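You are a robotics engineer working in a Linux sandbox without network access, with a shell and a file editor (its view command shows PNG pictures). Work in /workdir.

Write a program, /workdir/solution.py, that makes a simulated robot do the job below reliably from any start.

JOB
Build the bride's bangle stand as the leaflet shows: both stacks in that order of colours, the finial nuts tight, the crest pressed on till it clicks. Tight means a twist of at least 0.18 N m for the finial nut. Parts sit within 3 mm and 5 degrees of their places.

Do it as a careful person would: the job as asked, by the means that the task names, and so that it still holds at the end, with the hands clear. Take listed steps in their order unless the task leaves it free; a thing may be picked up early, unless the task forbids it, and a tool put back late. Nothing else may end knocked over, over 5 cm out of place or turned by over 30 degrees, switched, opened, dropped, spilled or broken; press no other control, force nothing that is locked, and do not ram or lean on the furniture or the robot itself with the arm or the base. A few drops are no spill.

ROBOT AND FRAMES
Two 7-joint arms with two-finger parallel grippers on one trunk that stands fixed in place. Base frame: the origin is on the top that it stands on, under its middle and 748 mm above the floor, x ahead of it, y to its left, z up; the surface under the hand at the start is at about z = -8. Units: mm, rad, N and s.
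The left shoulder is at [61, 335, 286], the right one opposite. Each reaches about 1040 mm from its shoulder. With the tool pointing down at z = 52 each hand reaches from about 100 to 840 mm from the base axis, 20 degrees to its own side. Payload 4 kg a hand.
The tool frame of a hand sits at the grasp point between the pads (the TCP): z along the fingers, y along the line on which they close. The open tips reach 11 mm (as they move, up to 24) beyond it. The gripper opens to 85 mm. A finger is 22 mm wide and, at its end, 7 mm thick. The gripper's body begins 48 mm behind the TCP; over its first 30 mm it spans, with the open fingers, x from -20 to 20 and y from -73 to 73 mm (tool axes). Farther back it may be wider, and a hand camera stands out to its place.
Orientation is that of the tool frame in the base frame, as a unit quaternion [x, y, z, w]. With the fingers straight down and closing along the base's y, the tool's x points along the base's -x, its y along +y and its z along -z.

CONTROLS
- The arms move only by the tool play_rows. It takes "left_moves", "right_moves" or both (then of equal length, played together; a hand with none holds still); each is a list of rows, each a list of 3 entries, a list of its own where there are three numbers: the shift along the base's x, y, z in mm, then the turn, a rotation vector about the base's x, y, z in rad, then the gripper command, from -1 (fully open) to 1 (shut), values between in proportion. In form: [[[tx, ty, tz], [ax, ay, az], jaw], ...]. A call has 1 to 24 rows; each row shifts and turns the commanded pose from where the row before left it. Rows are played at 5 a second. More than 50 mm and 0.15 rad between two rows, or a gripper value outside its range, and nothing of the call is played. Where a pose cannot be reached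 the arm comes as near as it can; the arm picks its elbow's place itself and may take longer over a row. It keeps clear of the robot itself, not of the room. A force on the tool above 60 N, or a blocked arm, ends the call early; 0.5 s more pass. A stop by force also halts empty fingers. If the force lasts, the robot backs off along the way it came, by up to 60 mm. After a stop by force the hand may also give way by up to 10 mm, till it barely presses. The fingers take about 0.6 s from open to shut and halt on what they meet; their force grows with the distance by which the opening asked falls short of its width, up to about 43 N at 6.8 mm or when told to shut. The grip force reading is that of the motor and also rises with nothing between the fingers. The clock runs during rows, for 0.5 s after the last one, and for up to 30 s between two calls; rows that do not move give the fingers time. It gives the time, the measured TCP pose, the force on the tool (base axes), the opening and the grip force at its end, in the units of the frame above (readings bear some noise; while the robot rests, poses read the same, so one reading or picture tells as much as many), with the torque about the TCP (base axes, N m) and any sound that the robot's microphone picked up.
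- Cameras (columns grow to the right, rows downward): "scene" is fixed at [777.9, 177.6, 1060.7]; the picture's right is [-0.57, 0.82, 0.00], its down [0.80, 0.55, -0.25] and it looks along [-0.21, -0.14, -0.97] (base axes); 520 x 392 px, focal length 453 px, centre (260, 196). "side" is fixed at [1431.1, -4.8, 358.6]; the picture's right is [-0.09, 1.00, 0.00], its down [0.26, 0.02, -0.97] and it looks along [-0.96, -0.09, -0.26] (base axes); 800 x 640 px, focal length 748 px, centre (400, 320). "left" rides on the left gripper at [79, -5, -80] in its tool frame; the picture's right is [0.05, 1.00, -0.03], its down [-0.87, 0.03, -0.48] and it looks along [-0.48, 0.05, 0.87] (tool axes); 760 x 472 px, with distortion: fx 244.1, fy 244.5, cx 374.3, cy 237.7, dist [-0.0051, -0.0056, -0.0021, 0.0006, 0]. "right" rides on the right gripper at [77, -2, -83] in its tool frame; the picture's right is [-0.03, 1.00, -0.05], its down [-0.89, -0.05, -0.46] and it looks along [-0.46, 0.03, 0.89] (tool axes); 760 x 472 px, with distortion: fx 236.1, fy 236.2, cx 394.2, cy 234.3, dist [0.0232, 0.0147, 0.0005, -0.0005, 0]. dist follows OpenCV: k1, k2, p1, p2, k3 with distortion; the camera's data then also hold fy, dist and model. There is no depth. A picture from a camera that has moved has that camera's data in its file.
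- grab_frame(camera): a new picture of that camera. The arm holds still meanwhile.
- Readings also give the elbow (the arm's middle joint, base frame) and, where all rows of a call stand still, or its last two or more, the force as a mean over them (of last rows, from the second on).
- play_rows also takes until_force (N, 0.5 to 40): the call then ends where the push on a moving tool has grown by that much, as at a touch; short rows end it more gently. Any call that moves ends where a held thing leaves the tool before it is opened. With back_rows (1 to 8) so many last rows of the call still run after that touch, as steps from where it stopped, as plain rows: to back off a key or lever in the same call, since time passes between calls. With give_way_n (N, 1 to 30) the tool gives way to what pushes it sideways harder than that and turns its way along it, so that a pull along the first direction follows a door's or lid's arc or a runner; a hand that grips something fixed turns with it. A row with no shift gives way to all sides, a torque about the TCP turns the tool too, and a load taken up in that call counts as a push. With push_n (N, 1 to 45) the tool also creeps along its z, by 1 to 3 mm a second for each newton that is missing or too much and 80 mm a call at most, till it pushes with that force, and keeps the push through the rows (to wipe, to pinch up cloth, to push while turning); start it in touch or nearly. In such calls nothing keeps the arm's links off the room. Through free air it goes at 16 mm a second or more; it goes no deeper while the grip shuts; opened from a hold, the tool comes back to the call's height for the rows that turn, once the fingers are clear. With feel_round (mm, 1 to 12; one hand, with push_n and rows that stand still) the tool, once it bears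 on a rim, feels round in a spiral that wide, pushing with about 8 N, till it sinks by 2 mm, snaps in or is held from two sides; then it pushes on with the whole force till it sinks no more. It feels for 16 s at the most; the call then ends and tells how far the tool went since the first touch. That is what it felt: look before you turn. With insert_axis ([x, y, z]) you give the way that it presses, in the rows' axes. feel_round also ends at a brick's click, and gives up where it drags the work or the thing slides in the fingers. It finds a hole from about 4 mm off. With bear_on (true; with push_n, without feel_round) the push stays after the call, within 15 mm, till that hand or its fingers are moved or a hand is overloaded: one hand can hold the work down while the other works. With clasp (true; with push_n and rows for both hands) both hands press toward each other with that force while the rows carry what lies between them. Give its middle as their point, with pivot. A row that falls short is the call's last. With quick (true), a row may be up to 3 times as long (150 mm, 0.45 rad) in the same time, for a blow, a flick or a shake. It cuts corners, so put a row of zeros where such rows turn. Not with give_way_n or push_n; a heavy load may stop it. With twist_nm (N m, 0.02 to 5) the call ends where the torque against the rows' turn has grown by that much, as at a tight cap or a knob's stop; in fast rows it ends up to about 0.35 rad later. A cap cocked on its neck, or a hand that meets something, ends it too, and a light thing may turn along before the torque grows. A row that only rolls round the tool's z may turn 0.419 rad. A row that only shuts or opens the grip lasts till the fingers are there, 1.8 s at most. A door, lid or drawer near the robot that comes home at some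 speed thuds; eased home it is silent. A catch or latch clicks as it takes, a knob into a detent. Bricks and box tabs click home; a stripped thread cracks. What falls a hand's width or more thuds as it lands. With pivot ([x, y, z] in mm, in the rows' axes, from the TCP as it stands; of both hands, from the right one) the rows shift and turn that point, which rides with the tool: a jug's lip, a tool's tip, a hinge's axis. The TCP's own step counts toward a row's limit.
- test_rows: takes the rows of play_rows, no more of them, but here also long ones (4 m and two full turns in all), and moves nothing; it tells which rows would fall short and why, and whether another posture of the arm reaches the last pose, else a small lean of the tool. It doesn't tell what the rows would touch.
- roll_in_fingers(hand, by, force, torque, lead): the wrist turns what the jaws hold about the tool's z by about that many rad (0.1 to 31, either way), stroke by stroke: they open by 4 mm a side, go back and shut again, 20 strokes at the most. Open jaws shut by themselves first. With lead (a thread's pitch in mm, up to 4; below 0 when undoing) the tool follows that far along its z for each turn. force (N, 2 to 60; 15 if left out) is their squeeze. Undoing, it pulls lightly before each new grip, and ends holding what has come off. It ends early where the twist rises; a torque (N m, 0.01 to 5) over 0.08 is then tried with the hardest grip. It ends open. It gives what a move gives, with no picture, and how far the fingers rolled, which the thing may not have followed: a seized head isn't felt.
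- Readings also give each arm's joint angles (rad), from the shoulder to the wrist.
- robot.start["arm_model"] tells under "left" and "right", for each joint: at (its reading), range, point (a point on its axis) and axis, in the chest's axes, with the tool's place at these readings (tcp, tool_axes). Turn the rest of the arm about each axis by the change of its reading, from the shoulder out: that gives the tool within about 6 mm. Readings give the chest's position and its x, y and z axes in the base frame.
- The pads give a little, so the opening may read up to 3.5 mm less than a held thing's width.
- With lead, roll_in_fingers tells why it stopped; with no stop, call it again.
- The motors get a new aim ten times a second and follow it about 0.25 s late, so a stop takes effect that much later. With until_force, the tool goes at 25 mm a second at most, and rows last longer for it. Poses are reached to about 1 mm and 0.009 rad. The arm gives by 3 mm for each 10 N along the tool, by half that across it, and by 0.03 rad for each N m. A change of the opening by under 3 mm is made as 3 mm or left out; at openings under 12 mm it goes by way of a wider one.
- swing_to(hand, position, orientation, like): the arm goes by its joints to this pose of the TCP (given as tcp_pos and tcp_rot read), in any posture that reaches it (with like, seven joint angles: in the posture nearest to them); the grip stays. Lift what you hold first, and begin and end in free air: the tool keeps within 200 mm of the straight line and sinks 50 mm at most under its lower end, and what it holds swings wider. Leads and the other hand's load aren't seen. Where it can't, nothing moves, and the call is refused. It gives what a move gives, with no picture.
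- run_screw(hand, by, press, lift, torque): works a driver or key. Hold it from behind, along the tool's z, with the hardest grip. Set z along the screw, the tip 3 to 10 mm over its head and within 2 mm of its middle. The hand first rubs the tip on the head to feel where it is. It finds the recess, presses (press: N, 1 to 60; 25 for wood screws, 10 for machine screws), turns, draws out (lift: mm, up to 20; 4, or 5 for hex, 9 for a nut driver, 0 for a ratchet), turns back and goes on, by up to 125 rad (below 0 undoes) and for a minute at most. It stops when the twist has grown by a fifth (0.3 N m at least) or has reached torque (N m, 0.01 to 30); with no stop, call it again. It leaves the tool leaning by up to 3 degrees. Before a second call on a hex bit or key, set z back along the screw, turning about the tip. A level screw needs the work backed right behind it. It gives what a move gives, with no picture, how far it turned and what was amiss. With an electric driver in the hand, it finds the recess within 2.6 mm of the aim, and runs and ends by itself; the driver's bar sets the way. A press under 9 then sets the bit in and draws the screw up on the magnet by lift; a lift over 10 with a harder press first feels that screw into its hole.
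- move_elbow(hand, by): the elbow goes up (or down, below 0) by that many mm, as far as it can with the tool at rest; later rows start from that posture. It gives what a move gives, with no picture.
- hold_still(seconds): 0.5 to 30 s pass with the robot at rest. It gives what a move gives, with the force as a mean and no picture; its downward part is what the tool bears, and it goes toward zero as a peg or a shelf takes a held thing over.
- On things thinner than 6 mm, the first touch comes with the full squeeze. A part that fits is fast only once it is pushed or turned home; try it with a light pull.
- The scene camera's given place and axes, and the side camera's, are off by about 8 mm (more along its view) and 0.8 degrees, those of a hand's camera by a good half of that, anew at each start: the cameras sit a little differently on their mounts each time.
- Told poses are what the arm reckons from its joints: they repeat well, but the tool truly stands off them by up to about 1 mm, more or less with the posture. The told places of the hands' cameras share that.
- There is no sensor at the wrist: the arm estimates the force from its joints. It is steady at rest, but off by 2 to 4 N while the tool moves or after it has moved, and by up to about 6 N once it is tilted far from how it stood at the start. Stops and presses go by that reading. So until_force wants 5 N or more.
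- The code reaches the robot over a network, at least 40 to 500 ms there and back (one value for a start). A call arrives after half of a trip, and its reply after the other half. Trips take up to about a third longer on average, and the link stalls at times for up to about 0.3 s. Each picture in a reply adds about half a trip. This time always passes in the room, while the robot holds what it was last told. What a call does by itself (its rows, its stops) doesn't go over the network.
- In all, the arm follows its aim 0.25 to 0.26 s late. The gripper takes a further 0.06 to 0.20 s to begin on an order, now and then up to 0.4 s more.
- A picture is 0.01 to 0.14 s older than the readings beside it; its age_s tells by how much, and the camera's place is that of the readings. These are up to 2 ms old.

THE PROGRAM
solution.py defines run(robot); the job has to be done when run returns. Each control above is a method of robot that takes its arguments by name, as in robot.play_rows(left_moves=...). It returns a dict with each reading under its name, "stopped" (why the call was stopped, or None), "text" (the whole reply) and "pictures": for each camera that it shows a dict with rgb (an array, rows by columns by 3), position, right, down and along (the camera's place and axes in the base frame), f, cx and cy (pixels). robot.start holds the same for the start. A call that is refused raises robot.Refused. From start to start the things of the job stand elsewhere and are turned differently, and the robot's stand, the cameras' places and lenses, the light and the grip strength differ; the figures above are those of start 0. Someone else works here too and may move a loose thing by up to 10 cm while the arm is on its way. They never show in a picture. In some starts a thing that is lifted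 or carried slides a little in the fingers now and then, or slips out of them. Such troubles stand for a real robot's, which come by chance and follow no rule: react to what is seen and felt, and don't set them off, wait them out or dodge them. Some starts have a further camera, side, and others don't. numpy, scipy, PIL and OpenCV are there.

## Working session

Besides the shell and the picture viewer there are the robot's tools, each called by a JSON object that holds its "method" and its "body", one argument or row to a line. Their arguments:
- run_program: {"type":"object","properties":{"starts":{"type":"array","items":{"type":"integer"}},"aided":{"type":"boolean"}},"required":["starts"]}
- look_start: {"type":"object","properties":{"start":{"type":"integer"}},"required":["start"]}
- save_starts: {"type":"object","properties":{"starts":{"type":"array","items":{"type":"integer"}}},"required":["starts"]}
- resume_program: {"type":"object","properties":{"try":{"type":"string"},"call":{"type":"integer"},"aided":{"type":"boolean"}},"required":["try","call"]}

Start 0 reads:
t: 0.0
left_tcp_pos: [447.1, 107.9, 304.3]
left_tcp_rot: [0.001, 1.0, 0.0, 0.0]
left_wrist_force: [0.0, 0.0, 0.0]
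left_ft_torque: [0.0, 0.0, 0.0]
left_width: 85.1
left_grip_force: 0.0
left_joint angles: [0.134, 0.396, -0.574, 1.44, 0.215, 1.368, 2.428]
left_elbow: [219.2, 315.0, 674.9]
right_tcp_pos: [473.9, -266.5, 310.3]
right_tcp_rot: [0.001, 1.0, 0.0, 0.001]
right_wrist_force: [0.0, 0.0, 0.0]
right_ft_torque: [0.0, 0.0, 0.0]
right_width: 85.1
right_grip_force: 0.1
right_joint angles: [-0.641, 0.606, -1.365, 1.503, 0.592, 1.508, 2.419]
right_elbow: [240.8, -477.9, 635.0]
chest position: [0.0, 0.0, 285.7]
chest axes: [[1.0, -0.0001, 0.0], [0.0001, 1.0, 0.0], [0.0, 0.0, 1.0]]
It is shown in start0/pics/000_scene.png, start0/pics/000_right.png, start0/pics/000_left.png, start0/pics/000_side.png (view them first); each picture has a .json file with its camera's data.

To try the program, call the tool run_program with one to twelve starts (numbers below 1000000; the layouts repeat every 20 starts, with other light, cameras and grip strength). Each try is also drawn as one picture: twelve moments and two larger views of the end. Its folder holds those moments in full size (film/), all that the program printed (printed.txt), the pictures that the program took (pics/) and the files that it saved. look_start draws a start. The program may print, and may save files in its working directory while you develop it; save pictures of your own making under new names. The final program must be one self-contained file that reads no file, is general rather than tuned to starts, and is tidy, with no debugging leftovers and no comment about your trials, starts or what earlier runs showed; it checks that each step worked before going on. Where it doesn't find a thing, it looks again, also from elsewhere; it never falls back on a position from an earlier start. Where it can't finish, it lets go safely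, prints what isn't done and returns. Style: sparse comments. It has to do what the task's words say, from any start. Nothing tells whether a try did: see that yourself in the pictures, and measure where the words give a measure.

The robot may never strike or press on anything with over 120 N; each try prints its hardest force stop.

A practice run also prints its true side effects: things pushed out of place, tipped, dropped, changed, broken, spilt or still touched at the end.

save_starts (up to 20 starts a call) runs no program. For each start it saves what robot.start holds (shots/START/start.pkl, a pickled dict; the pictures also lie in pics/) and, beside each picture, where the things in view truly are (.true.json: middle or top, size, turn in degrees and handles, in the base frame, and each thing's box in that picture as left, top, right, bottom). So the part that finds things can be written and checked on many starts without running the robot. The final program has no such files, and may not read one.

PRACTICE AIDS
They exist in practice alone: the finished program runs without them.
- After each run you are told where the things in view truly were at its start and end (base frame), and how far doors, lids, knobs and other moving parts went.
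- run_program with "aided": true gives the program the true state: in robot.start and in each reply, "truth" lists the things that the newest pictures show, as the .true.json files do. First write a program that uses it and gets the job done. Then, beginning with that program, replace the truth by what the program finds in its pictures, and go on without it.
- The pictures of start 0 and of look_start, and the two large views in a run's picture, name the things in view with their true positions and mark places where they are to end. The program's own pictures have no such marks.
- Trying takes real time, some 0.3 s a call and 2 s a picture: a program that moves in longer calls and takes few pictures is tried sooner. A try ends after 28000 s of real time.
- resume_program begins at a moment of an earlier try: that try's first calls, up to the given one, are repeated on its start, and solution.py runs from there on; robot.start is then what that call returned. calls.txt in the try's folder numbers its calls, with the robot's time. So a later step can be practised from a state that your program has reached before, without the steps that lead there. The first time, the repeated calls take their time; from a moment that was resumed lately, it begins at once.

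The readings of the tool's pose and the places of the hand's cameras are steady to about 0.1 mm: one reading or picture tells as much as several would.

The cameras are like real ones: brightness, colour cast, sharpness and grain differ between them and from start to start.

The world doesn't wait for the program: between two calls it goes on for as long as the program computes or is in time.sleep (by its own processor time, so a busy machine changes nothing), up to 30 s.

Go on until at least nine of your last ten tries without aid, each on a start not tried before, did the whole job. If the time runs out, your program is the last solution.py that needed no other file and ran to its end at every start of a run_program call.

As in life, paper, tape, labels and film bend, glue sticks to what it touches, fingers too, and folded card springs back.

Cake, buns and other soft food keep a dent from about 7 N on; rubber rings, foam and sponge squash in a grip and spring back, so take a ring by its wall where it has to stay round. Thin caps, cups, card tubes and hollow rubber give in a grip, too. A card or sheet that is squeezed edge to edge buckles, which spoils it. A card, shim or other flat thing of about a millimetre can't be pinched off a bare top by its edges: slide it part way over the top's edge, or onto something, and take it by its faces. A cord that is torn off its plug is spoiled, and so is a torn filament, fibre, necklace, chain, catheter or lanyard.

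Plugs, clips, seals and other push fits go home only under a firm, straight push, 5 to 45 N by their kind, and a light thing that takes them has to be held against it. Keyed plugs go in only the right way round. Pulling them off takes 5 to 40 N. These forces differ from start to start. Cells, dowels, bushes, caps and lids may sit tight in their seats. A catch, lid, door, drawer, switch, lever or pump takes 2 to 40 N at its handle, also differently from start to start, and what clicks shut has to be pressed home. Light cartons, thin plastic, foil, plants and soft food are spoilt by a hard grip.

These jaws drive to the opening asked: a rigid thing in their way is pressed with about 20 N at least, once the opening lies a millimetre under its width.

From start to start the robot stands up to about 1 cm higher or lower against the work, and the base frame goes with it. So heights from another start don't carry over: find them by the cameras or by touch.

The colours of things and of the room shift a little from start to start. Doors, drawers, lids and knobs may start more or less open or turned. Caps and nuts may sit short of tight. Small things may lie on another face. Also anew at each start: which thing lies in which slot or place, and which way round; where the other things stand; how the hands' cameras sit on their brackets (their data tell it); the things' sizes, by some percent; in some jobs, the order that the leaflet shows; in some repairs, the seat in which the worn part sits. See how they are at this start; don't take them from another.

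```bash
cd /workdir; ls -laR . | head -50; cat start0/pics/*.json
```

```text
.:
total 16
drwxr-xr-x  4 agent agent 4096 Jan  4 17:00 .
drwxr-xr-x 22 root  root  4096 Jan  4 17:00 ..
drwxr-xr-x  2 agent agent 4096 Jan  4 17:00 pics
drwxr-xr-x  3 agent agent 4096 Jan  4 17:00 start0

./pics:
total 8
drwxr-xr-x 2 agent agent 4096 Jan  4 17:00 .
drwxr-xr-x 4 agent agent 4096 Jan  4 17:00 ..

./start0:
total 12
drwxr-xr-x 3 agent agent 4096 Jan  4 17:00 .
drwxr-xr-x 4 agent agent 4096 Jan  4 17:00 ..
drwxr-xr-x 2 agent agent 4096 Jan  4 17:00 pics

./start0/pics:
total 1996
drwxr-xr-x 2 agent agent   4096 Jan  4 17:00 .
drwxr-xr-x 3 agent agent   4096 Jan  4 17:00 ..
-rw-r--r-- 1 agent agent    273 Jan  1  1970 000_left.json
-rw-r--r-- 1 agent agent 497793 Jan  1  1970 000_left.png
-rw-r--r-- 1 agent agent    274 Jan  1  1970 000_right.json
-rw-r--r-- 1 agent agent 497547 Jan  1  1970 000_right.png
-rw-r--r-- 1 agent agent    195 Jan  1  1970 000_scene.json
-rw-r--r-- 1 agent agent 288131 Jan  1  1970 000_scene.png
-rw-r--r-- 1 agent agent    192 Jan  1  1970 000_side.json
-rw-r--r-- 1 agent agent 726858 Jan  1  1970 000_side.png
{"position": [367.7, 102.5, 383.7], "right": [-0.0429, 0.9987, 0.0276], "down": [0.8742, 0.024, 0.4849], "along": [0.4836, 0.045, -0.8742], "f": 244.1, "cx": 374.3, "cy": 237.7, "fy": 244.5, "dist": [-0.0051, -0.0056, -0.0021, 0.0006, 0], "model": "radial", "age_s": 0.041}{"position": [397.4, -266.8, 391.9], "right": [0.0302, 0.9982, 0.0509], "down": [0.8869, -0.0503, 0.4592], "along": [0.4609, 0.0312, -0.8869], "f": 236.1, "cx": 394.2, "cy": 234.3, "fy": 236.2, "dist": [0.0232, 0.0147, 0.0005, -0.0005, 0], "model": "radial", "age_s": 0.035}{"position": [777.9, 177.6, 1060.7], "right": [-0.5706, 0.8213, 0.0], "down": [0.795, 0.5523, -0.2507], "along":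 [-0.2059, -0.1431, -0.9681], "f": 452.8, "cx": 260.0, "cy": 196.0, "age_s": 0.042}{"position": [1431.1, -4.8, 358.6], "right": [-0.092, 0.9958, 0.0], "down": [0.2578, 0.0238, -0.9659], "along": [-0.9618, -0.0888, -0.2589], "f": 747.5, "cx": 400.0, "cy": 320.0, "age_s": 0.1}
```

View /workdir/start0/pics/000_scene.png

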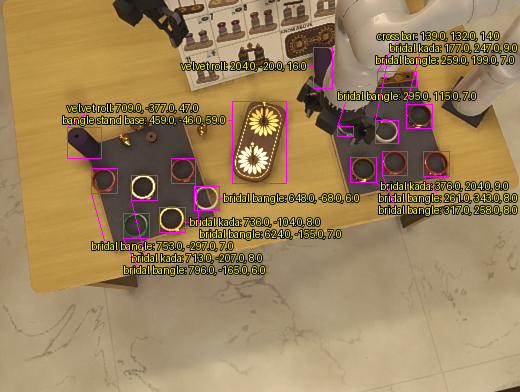

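View /workdir/start0/pics/000_right.png

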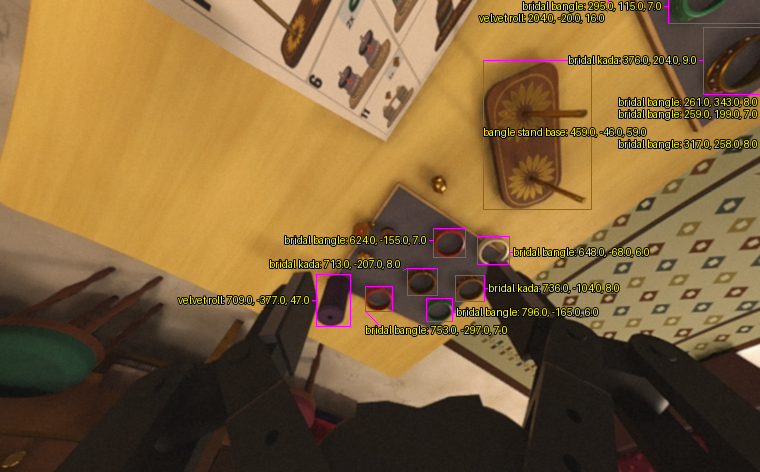

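View /workdir/start0/pics/000_left.png

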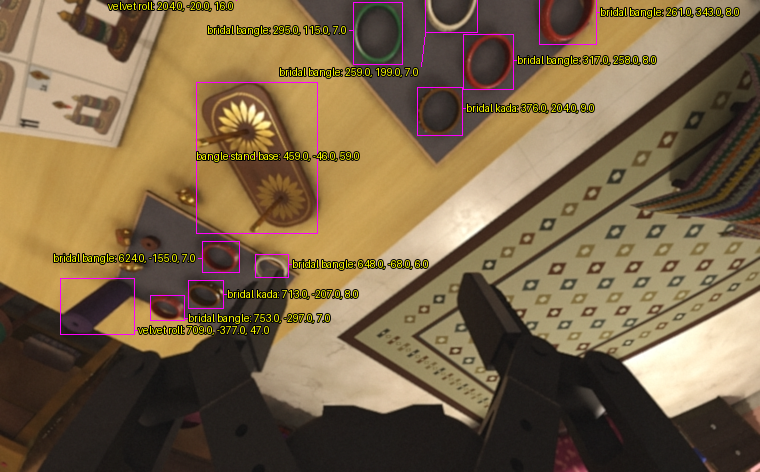

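View /workdir/start0/pics/000_side.png

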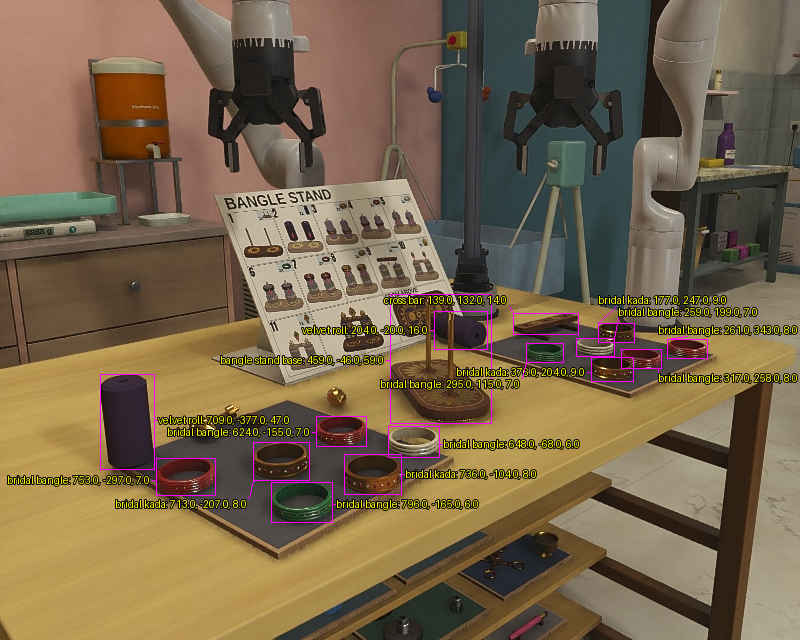

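{"method": "save_starts", "body": {
  "starts": [0,1,2,3,4,5,6,7,8,9,10,11,12,13,14,15,16,17,18,19]
}}

```text
shots/0: start.pkl, pics/000_scene.true.json, pics/000_right.true.json, pics/000_left.true.json, pics/000_side.true.json
shots/1: start.pkl, pics/000_scene.true.json, pics/000_right.true.json, pics/000_left.true.json, pics/000_side.true.json
shots/2: start.pkl, pics/000_scene.true.json, pics/000_right.true.json, pics/000_left.true.json, pics/000_side.true.json
shots/3: start.pkl, pics/000_scene.true.json, pics/000_right.true.json, pics/000_left.true.json, pics/000_side.true.json
shots/4: start.pkl, pics/000_scene.true.json, pics/000_right.true.json, pics/000_left.true.json, pics/000_side.true.json
shots/5: start.pkl, pics/000_scene.true.json, pics/000_right.true.json, pics/000_left.true.json, pics/000_side.true.json
shots/6: start.pkl, pics/000_scene.true.json, pics/000_right.true.json, pics/000_left.true.json, pics/000_side.true.json
shots/7: start.pkl, pics/000_scene.true.json, pics/000_right.true.json, pics/000_left.true.json, pics/000_side.true.json
shots/8: start.pkl, pics/000_scene.true.json, pics/000_right.true.json, pics/000_left.true.json, pics/000_side.true.json
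shots/9: start.pkl, pics/000_scene.true.json, pics/000_right.true.json, pics/000_left.true.json, pics/000_side.true.json
shots/10: start.pkl, pics/000_scene.true.json, pics/000_right.true.json, pics/000_left.true.json, pics/000_side.true.json
shots/11: start.pkl, pics/000_scene.true.json, pics/000_right.true.json, pics/000_left.true.json, pics/000_side.true.json
shots/12: start.pkl, pics/000_scene.true.json, pics/000_right.true.json, pics/000_left.true.json, pics/000_side.true.json
shots/13: start.pkl, pics/000_scene.true.json, pics/000_right.true.json, pics/000_left.true.json, pics/000_side.true.json
shots/14: start.pkl, pics/000_scene.true.json, pics/000_right.true.json, pics/000_left.true.json, pics/000_side.true.json
shots/15: start.pkl, pics/000_scene.true.json, pics/000_right.true.json, pics/000_left.true.json, pics/000_side.true.json
shots/16: start.pkl, pics/000_scene.true.json, pics/000_right.true.json, pics/000_left.true.json, pics/000_side.true.json
shots/17: start.pkl, pics/000_scene.true.json, pics/000_right.true.json, pics/000_left.true.json, pics/000_side.true.json
shots/18: start.pkl, pics/000_scene.true.json, pics/000_right.true.json, pics/000_left.true.json, pics/000_side.true.json
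shots/19: start.pkl, pics/000_scene.true.json, pics/000_right.true.json, pics/000_left.true.json, pics/000_side.true.json
```

```bash
cd /workdir; nproc; free -g; python3 -c "import cv2, numpy, scipy, sys; print(cv2.__version__, numpy.__version__, scipy.__version__, sys.version)"; pip list 2>/dev/null; which gcc g++ cc
```

```text
2
               total        used        free      shared  buff/cache   available
Mem:               3           0           3           0           0           3
Swap:              0           0           0
4.12.0 2.3.5 1.16.1 3.13.15 (main, Aug  5 2026, 12:25:43) [GCC 15.3.0]which: no gcc in (/usr/local/sbin:/usr/local/bin:/usr/sbin:/usr/bin:/sbin:/bin)
which: no g++ in (/usr/local/sbin:/usr/local/bin:/usr/sbin:/usr/bin:/sbin:/bin)
which: no cc in (/usr/local/sbin:/usr/local/bin:/usr/sbin:/usr/bin:/sbin:/bin)
```

```bash
cd /workdir; ls shots/0 shots/0/pics; cat shots/0/pics/000_scene.true.json; echo; cat shots/0/pics/000_side.true.json; python3 -c "
import pickle
d=pickle.load(open('shots/0/start.pkl','rb'))
for k,v in d.items():
    if k=='pictures':
        for c,p in v.items(): print(c,{a:(b if a!='rgb' else b.shape) for a,b in p.items()})
    else: print(k,v)
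"; python3 -c "help('modules')" 2>/dev/null | tail -70
```

```text
shots/0:
pics
start.pkl

shots/0/pics:
000_left.json
000_left.png
000_left.true.json
000_right.json
000_right.png
000_right.true.json
000_scene.json
000_scene.png
000_scene.true.json
000_side.json
000_side.png
000_side.true.json
{"time_s": 0.0, "things": [{"name": "bangle stand base", "centre": [459.0, -46.0, 59.0], "size": [207.0, 99.0, 133.0], "yaw": 20.0, "tilt": 0, "foot_top_z": [-8.0, 125.0], "box": [232, 101, 286, 183]}, {"name": "velvet roll", "centre": [709.0, -377.0, 47.0], "size": [48.0, 47.0, 94.0], "yaw": -59.0, "tilt": 0, "foot_top_z": [0.0, 94.0], "box": [67, 127, 101, 158]}, {"name": "bridal kada", "centre": [376.0, 204.0, 9.0], "size": [58.0, 57.0, 17.0], "yaw": 74.0, "tilt": 0, "foot_top_z": [1.0, 17.0], "box": [350, 157, 376, 182]}, {"name": "bridal bangle", "centre": [261.0, 343.0, 8.0], "size": [58.0, 57.0, 14.0], "yaw": -10.0, "tilt": 0, "foot_top_z": [1.0, 15.0], "box": [423, 151, 449, 176]}, {"name": "bridal bangle", "centre": [648.0, -68.0, 6.0], "size": [58.0, 57.0, 13.0], "yaw": 150.0, "tilt": 0, "foot_top_z": [0.0, 13.0], "box": [194, 186, 219, 210]}, {"name": "bridal bangle", "centre": [295.0, 115.0, 7.0], "size": [58.0, 57.0, 13.0], "yaw": -7.0, "tilt": 0, "foot_top_z": [1.0, 14.0], "box": [337, 126, 353, 136]}, {"name": "bridal bangle", "centre": [753.0, -297.0, 7.0], "size": [58.0, 57.0, 14.0], "yaw": 137.0, "tilt": 0, "foot_top_z": [0.0, 14.0], "box": [91, 168, 117, 193]}, {"name": "bridal kada", "centre": [736.0, -104.0, 8.0], "size": [58.0, 57.0, 17.0], "yaw": -168.0, "tilt": 0, "foot_top_z": [0.0, 17.0], "box": [159, 207, 185, 232]}, {"name": "velvet roll", "centre": [204.0, -20.0, 16.0], "size": [48.0, 47.0, 94.0], "yaw": 128.0, "tilt": 90, "foot_top_z": [-17.0, 50.0],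 "box": [313, 47, 332, 88]}, {"name": "bridal kada", "centre": [713.0, -207.0, 8.0], "size": [58.0, 57.0, 17.0], "yaw": 39.0, "tilt": 0, "foot_top_z": [0.0, 17.0], "box": [131, 175, 157, 200]}, {"name": "bridal bangle", "centre": [624.0, -155.0, 7.0], "size": [58.0, 57.0, 14.0], "yaw": -74.0, "tilt": 0, "foot_top_z": [0.0, 14.0], "box": [171, 158, 195, 183]}, {"name": "bridal bangle", "centre": [259.0, 199.0, 7.0], "size": [58.0, 57.0, 13.0], "yaw": 61.0, "tilt": 0, "foot_top_z": [1.0, 14.0], "box": [375, 120, 398, 143]}, {"name": "bridal bangle", "centre": [796.0, -165.0, 6.0], "size": [58.0, 57.0, 13.0], "yaw": -178.0, "tilt": 0, "foot_top_z": [0.0, 13.0], "box": [123, 213, 149, 238]}, {"name": "bridal bangle", "centre": [317.0, 258.0, 8.0], "size": [58.0, 57.0, 14.0], "yaw": 165.0, "tilt": 0, "foot_top_z": [1.0, 15.0], "box": [382, 151, 407, 175]}, {"name": "bridal kada", "centre": [177.0, 247.0, 9.0], "size": [58.0, 57.0, 17.0], "yaw": 47.0, "tilt": 0, "foot_top_z": [1.0, 17.0], "box": [406, 104, 432, 128]}, {"name": "cross bar", "centre": [139.0, 132.0, 14.0], "size": [141.0, 26.0, 9.0], "yaw": 132.0, "tilt": 0, "foot_top_z": [9.0, 18.0], "box": [377, 71, 416, 87]}]}
{"time_s": 0.0, "things": [{"name": "bangle stand base", "centre": [459.0, -46.0, 59.0], "size": [207.0, 99.0, 133.0], "yaw": 20.0, "tilt": 0, "foot_top_z": [-8.0, 125.0], "box": [390, 294, 491, 423]}, {"name": "velvet roll", "centre": [709.0, -377.0, 47.0], "size": [48.0, 47.0, 94.0], "yaw": -59.0, "tilt": 0, "foot_top_z": [0.0, 94.0], "box": [100, 374, 154, 469]}, {"name": "bridal kada", "centre": [376.0, 204.0, 9.0], "size": [58.0, 57.0, 17.0], "yaw": 74.0, "tilt": 0, "foot_top_z": [1.0, 17.0], "box": [591, 357, 633, 381]}, {"name": "bridal bangle", "centre": [261.0, 343.0, 8.0], "size": [58.0, 57.0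, 14.0], "yaw": -10.0, "tilt": 0, "foot_top_z": [1.0, 15.0], "box": [667, 339, 707, 358]}, {"name": "bridal bangle", "centre": [648.0, -68.0, 6.0], "size": [58.0, 57.0, 13.0], "yaw": 150.0, "tilt": 0, "foot_top_z": [0.0, 13.0], "box": [388, 426, 439, 457]}, {"name": "bridal bangle", "centre": [295.0, 115.0, 7.0], "size": [58.0, 57.0, 13.0], "yaw": -7.0, "tilt": 0, "foot_top_z": [1.0, 14.0], "box": [526, 343, 563, 362]}, {"name": "bridal bangle", "centre": [753.0, -297.0, 7.0], "size": [58.0, 57.0, 14.0], "yaw": 137.0, "tilt": 0, "foot_top_z": [0.0, 14.0], "box": [156, 458, 215, 495]}, {"name": "bridal kada", "centre": [736.0, -104.0, 8.0], "size": [58.0, 57.0, 17.0], "yaw": -168.0, "tilt": 0, "foot_top_z": [0.0, 17.0], "box": [344, 454, 401, 494]}, {"name": "velvet roll", "centre": [204.0, -20.0, 16.0], "size": [48.0, 47.0, 94.0], "yaw": 128.0, "tilt": 90, "foot_top_z": [-17.0, 50.0], "box": [434, 311, 487, 349]}, {"name": "bridal kada", "centre": [713.0, -207.0, 8.0], "size": [58.0, 57.0, 17.0], "yaw": 39.0, "tilt": 0, "foot_top_z": [0.0, 17.0], "box": [253, 442, 309, 480]}, {"name": "bridal bangle", "centre": [624.0, -155.0, 7.0], "size": [58.0, 57.0, 14.0], "yaw": -74.0, "tilt": 0, "foot_top_z": [0.0, 14.0], "box": [316, 416, 366, 446]}, {"name": "bridal bangle", "centre": [259.0, 199.0, 7.0], "size": [58.0, 57.0, 13.0], "yaw": 61.0, "tilt": 0, "foot_top_z": [1.0, 14.0], "box": [576, 338, 614, 356]}, {"name": "bridal bangle", "centre": [796.0, -165.0, 6.0], "size": [58.0, 57.0, 13.0], "yaw": -178.0, "tilt": 0, "foot_top_z": [0.0, 13.0], "box": [271, 482, 332, 522]}, {"name": "bridal bangle", "centre": [317.0, 258.0, 8.0], "size": [58.0, 57.0, 14.0], "yaw": 165.0, "tilt": 0, "foot_top_z": [1.0, 15.0], "box": [621, 349, 661, 368]}, {"name": "bridal kada", "centre": [177.0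, 247.0, 9.0], "size": [58.0, 57.0, 17.0], "yaw": 47.0, "tilt": 0, "foot_top_z": [1.0, 17.0], "box": [598, 323, 634, 342]}, {"name": "cross bar", "centre": [139.0, 132.0, 14.0], "size": [141.0, 26.0, 9.0], "yaw": 132.0, "tilt": 0, "foot_top_z": [9.0, 18.0], "box": [513, 313, 578, 334]}]}stopped None
text t: 0.0
left_tcp_pos: [447.1, 107.9, 304.3]
left_tcp_rot: [0.001, 1.0, 0.0, 0.0]
left_wrist_force: [0.0, 0.0, 0.0]
left_ft_torque: [0.0, 0.0, 0.0]
left_width: 85.1
left_grip_force: 0.0
left_joint angles: [0.134, 0.396, -0.574, 1.44, 0.215, 1.368, 2.428]
left_elbow: [219.2, 315.0, 674.9]
right_tcp_pos: [473.9, -266.5, 310.3]
right_tcp_rot: [0.001, 1.0, 0.0, 0.001]
right_wrist_force: [0.0, 0.0, 0.0]
right_ft_torque: [0.0, 0.0, 0.0]
right_width: 85.1
right_grip_force: 0.1
right_joint angles: [-0.641, 0.606, -1.365, 1.503, 0.592, 1.508, 2.419]
right_elbow: [240.8, -477.9, 635.0]
chest position: [0.0, 0.0, 285.7]
chest axes: [[1.0, -0.0001, 0.0], [0.0001, 1.0, 0.0], [0.0, 0.0, 1.0]]
t 0.0
left_tcp_pos [447.1, 107.9, 304.3]
left_tcp_rot [0.001, 1.0, 0.0, 0.0]
left_wrist_force [0.0, 0.0, 0.0]
left_ft_torque [0.0, 0.0, 0.0]
left_width 85.1
left_grip_force 0.0
left_joint angles [0.134, 0.396, -0.574, 1.44, 0.215, 1.368, 2.428]
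left_elbow [219.2, 315.0, 674.9]
right_tcp_pos [473.9, -266.5, 310.3]
right_tcp_rot [0.001, 1.0, 0.0, 0.001]
right_wrist_force [0.0, 0.0, 0.0]
right_ft_torque [0.0, 0.0, 0.0]
right_width 85.1
right_grip_force 0.1
right_joint angles [-0.641, 0.606, -1.365, 1.503, 0.592, 1.508, 2.419]
right_elbow [240.8, -477.9, 635.0]
chest position [0.0, 0.0, 285.7]
chest axes [[1.0, -0.0001, 0.0], [0.0001, 1.0, 0.0], [0.0, 0.0, 1.0]]
scene {'position': array([ 777.9,  177.6, 1060.7]), 'right': array([-0.5706,  0.8213,  0.    ]), 'down': array([ 0.795 ,  0.5523, -0.2507]), 'along': array([-0.2059, -0.1431, -0.9681]), 'f': 452.8, 'cx': 260.0, 'cy': 196.0, 'age_s': 0.042, 'rgb': (392, 520, 3)}
right {'position': array([ 397.4, -266.8,  391.9]), 'right': array([0.0302, 0.9982, 0.0509]), 'down': array([ 0.8869, -0.0503,  0.4592]), 'along': array([ 0.4609,  0.0312, -0.8869]), 'f': 236.1, 'cx': 394.2, 'cy': 234.3, 'fy': 236.2, 'dist': array([ 0.0232,  0.0147,  0.0005, -0.0005,  0.    ]), 'model': 'radial', 'age_s': 0.035, 'rgb': (472, 760, 3)}
left {'position': array([367.7, 102.5, 383.7]), 'right': array([-0.0429,  0.9987,  0.0276]), 'down': array([0.8742, 0.024 , 0.4849]), 'along': array([ 0.4836,  0.045 , -0.8742]), 'f': 244.1, 'cx': 374.3, 'cy': 237.7, 'fy': 244.5, 'dist': array([-0.0051, -0.0056, -0.0021,  0.0006,  0.    ]), 'model': 'radial', 'age_s': 0.041, 'rgb': (472, 760, 3)}
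side {'position': array([1431.1,   -4.8,  358.6]), 'right': array([-0.092 ,  0.9958,  0.    ]), 'down': array([ 0.2578,  0.0238, -0.9659]), 'along': array([-0.9618, -0.0888, -0.2589]), 'f': 747.5, 'cx': 400.0, 'cy': 320.0, 'age_s': 0.1, 'rgb': (640, 800, 3)}
arm_model {'left': {'at': [0.13439, 0.39619, -0.57369, 1.43955, 0.21537, 1.36886, 2.42705], 'range': [[-3.05433, 3.05433], [-2.19911, 2.19911], [-3.05433, 3.05433], [0.03491, 2.53073], [-3.05433, 3.05433], [-2.04204, 2.04204], [-3.05433, 3.05433]], 'point': [[60.0, 330.0, -128.3], [60.7, 335.3, 0.0], [142.0, 330.8, 194.1], [218.6, 315.0, 389.5], [368.8, 176.1, 349.1], [447.0, 107.9, 327.8], [446.9, 107.7, 160.4]], 'axis': [[0.0, 0.0, -1.0], [0.134, 0.991, 0.0], [0.3825, -0.0517, 0.9225], [0.6087, 0.7653, -0.2095], [0.7392, -0.6429, -0.2006], [0.6562, 0.7546, -0.0002], [-0.0001, -0.0001, -1.0]], 'slides': [False, False, False, False, False, False, False], 'tcp': [446.9, 107.7, 18.3], 'tool_axes': [[-1.0, 0.0012, 0.0001], [0.0012, 1.0, -0.0001], [-0.0001, -0.0001, -1.0]]}, 'right': {'at': [-0.64071, 0.60511, -1.36397, 1.50325, 0.59184, 1.50849, 2.41903], 'range': [[-3.05433, 3.05433], [-2.19911, 2.19911], [-3.05433, 3.05433], [0.03491, 2.53073], [-3.05433, 3.05433], [-2.04204, 2.04204], [-3.05433, 3.05433]], 'point': [[60.0, -330.0, -128.3], [56.8, -334.3, 0.0], [148.9, -410.9, 173.1], [241.5, -478.4, 349.7], [394.4, -336.8, 340.5], [473.7, -266.9, 334.0], [473.7, -266.6, 166.6]], 'axis': [[0.0, 0.0, 1.0], [0.5977, 0.8017, 0.0], [-0.456, 0.34, -0.8225], [-0.5226, 0.6457, 0.5567], [-0.7495, -0.6592, 0.061], [-0.6604, 0.7509, -0.0003], [-0.0011, -0.0006, 1.0]], 'slides': [False, False, False, False, False, False, False], 'tcp': [473.9, -266.6, 24.5], 'tool_axes': [[-1.0, 0.0012, -0.0011], [0.0012, 1.0, 0.0006], [0.0011,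 0.0006, -1.0]]}}
_blake2             _testclinic_limited gettext             shlex
_bz2                _testexternalinspection glfw                shutil
_codecs             _testimportmultiple glob                signal
_codecs_cn          _testinternalcapi   graphlib            site
_codecs_hk          _testlimitedcapi    grp                 smtplib
_codecs_iso2022     _testmultiphase     gzip                socket
_codecs_jp          _testsinglephase    hashlib             socketserver
_codecs_kr          _thread             heapq               sqlite3
_codecs_tw          _threading_local    hmac                sre_compile
_collections        _tokenize           html                sre_constants
_collections_abc    _tracemalloc        http                sre_parse
_colorize           _typing             idlelib             ssl
_compat_pickle      _uuid               imaplib             stat
_compression        _warnings           importlib           statistics
_contextvars        _weakref            importlib_resources string
_csv                _weakrefset         inspect             stringprep
_ctypes             _xxtestfuzz         io                  struct
_ctypes_test        _zoneinfo           ipaddress           subprocess
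_curses             abc                 itertools           symtable
_curses_panel       absl                json                sys
_datetime           antigravity         keyword             sysconfig
_dbm                argparse            linecache           syslog
_decimal            array               locale              tabnanny
_elementtree        ast                 logging             tarfile
_functools          asyncio             lzma                tempfile
_gdbm               atexit              mailbox             termios
_hashlib            base64              marshal             test
_heapq              bdb                 math                textwrap
_imp                binascii            mimetypes           this
_interpchannels     bisect              mmap                threading
_interpqueues       builtins            modulefinder        time
_interpreters       bz2                 mujoco              timeit
_io                 cProfile            multiprocessing     tkinter
_ios_support        calendar            netrc               token
_json               cmath               ntpath              tokenize
_locale             cmd                 nturl2path          tomllib
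_lsprof             code                numbers             trace
_lzma               codecs              numpy               traceback
_markupbase         codeop              opcode              tracemalloc
_md5                collections         operator            tty
_multibytecodec     colorsys            optparse            turtle
_multiprocessing    compileall          os                  turtledemo
_opcode             concurrent          pathlib             types
_opcode_metadata    configparser        pdb                 typing
_operator           contextlib          pickle              typing_extensions
_osx_support        contextvars         pickletools         unicodedata
_pickle             copy                pkgutil             unittest
_posixshmem         copyreg             platform            urllib
_posixsubprocess    csv                 plistlib            uuid
_py_abc             ctypes              poplib              venv
_pydatetime         curses              posix               warnings
_pydecimal          cv2                 posixpath           wave
_pyio               dataclasses         pprint              weakref
_pylong             datetime            profile             webbrowser
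_pyrepl             dbm                 pstats              wsgiref
_queue              decimal             pty                 xml
_random             difflib             pwd                 xmlrpc
_sha1               dis                 py_compile          xxlimited
_sha2               doctest             pyclbr              xxlimited_35
_sha3               email               pydoc               xxsubtype
_signal             encodings           pydoc_data          zipapp
_sitebuiltins       ensurepip           pyexpat             zipfile
_socket             enum                queue               zipimport
_sqlite3            errno               quopri              zipp
_sre                etils               random              zlib
_ssl                faulthandler        re                  zoneinfo

Enter any module name to get more help.  Or, type "modules spam" to search
for modules whose name or summary contain the string "spam".
```

View /workdir/shots/0/pics/000_side.png

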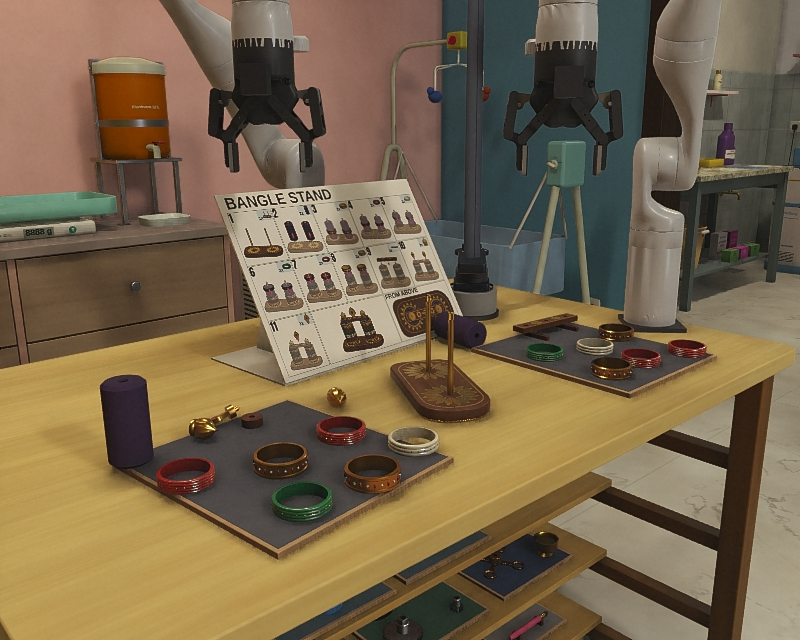

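```bash
cd /workdir; mkdir -p v; cat > mont.py <<'E'
import sys, cv2, numpy as np
def mont(ims, cols, out, scale=1.0, labels=None):
    h=max(i.shape[0] for i in ims); w=max(i.shape[1] for i in ims)
    rows=(len(ims)+cols-1)//cols
    M=np.zeros((rows*h,cols*w,3),np.uint8)
    for k,i in enumerate(ims):
        r,c=divmod(k,cols)
        M[r*h:r*h+i.shape[0],c*w:c*w+i.shape[1]]=i
        if labels: cv2.putText(M,str(labels[k]),(c*w+3,r*h+16),0,0.55,(0,255,255),1)
    if scale!=1: M=cv2.resize(M,None,fx=scale,fy=scale,interpolation=cv2.INTER_CUBIC if scale>1 else cv2.INTER_AREA)
    cv2.imwrite(out,M)
E
python3 -c "
from mont import *
for a in (0,1,2,3):
  s=range(a*6,min(20,a*6+6))
  mont([cv2.imread(f'shots/{i}/pics/000_scene.png') for i in s],3,f'v/scene{a}.png',1.2,list(s))
  mont([cv2.imread(f'shots/{i}/pics/000_side.png') for i in s],3,f'v/side{a}.png',0.8,list(s))
i=cv2.imread('shots/0/pics/000_side.png')
cv2.imwrite('v/leaf.png',cv2.resize(i[170:400,200:500],None,fx=5,fy=5,interpolation=cv2.INTER_CUBIC))
"
```

```text
(no output)
```

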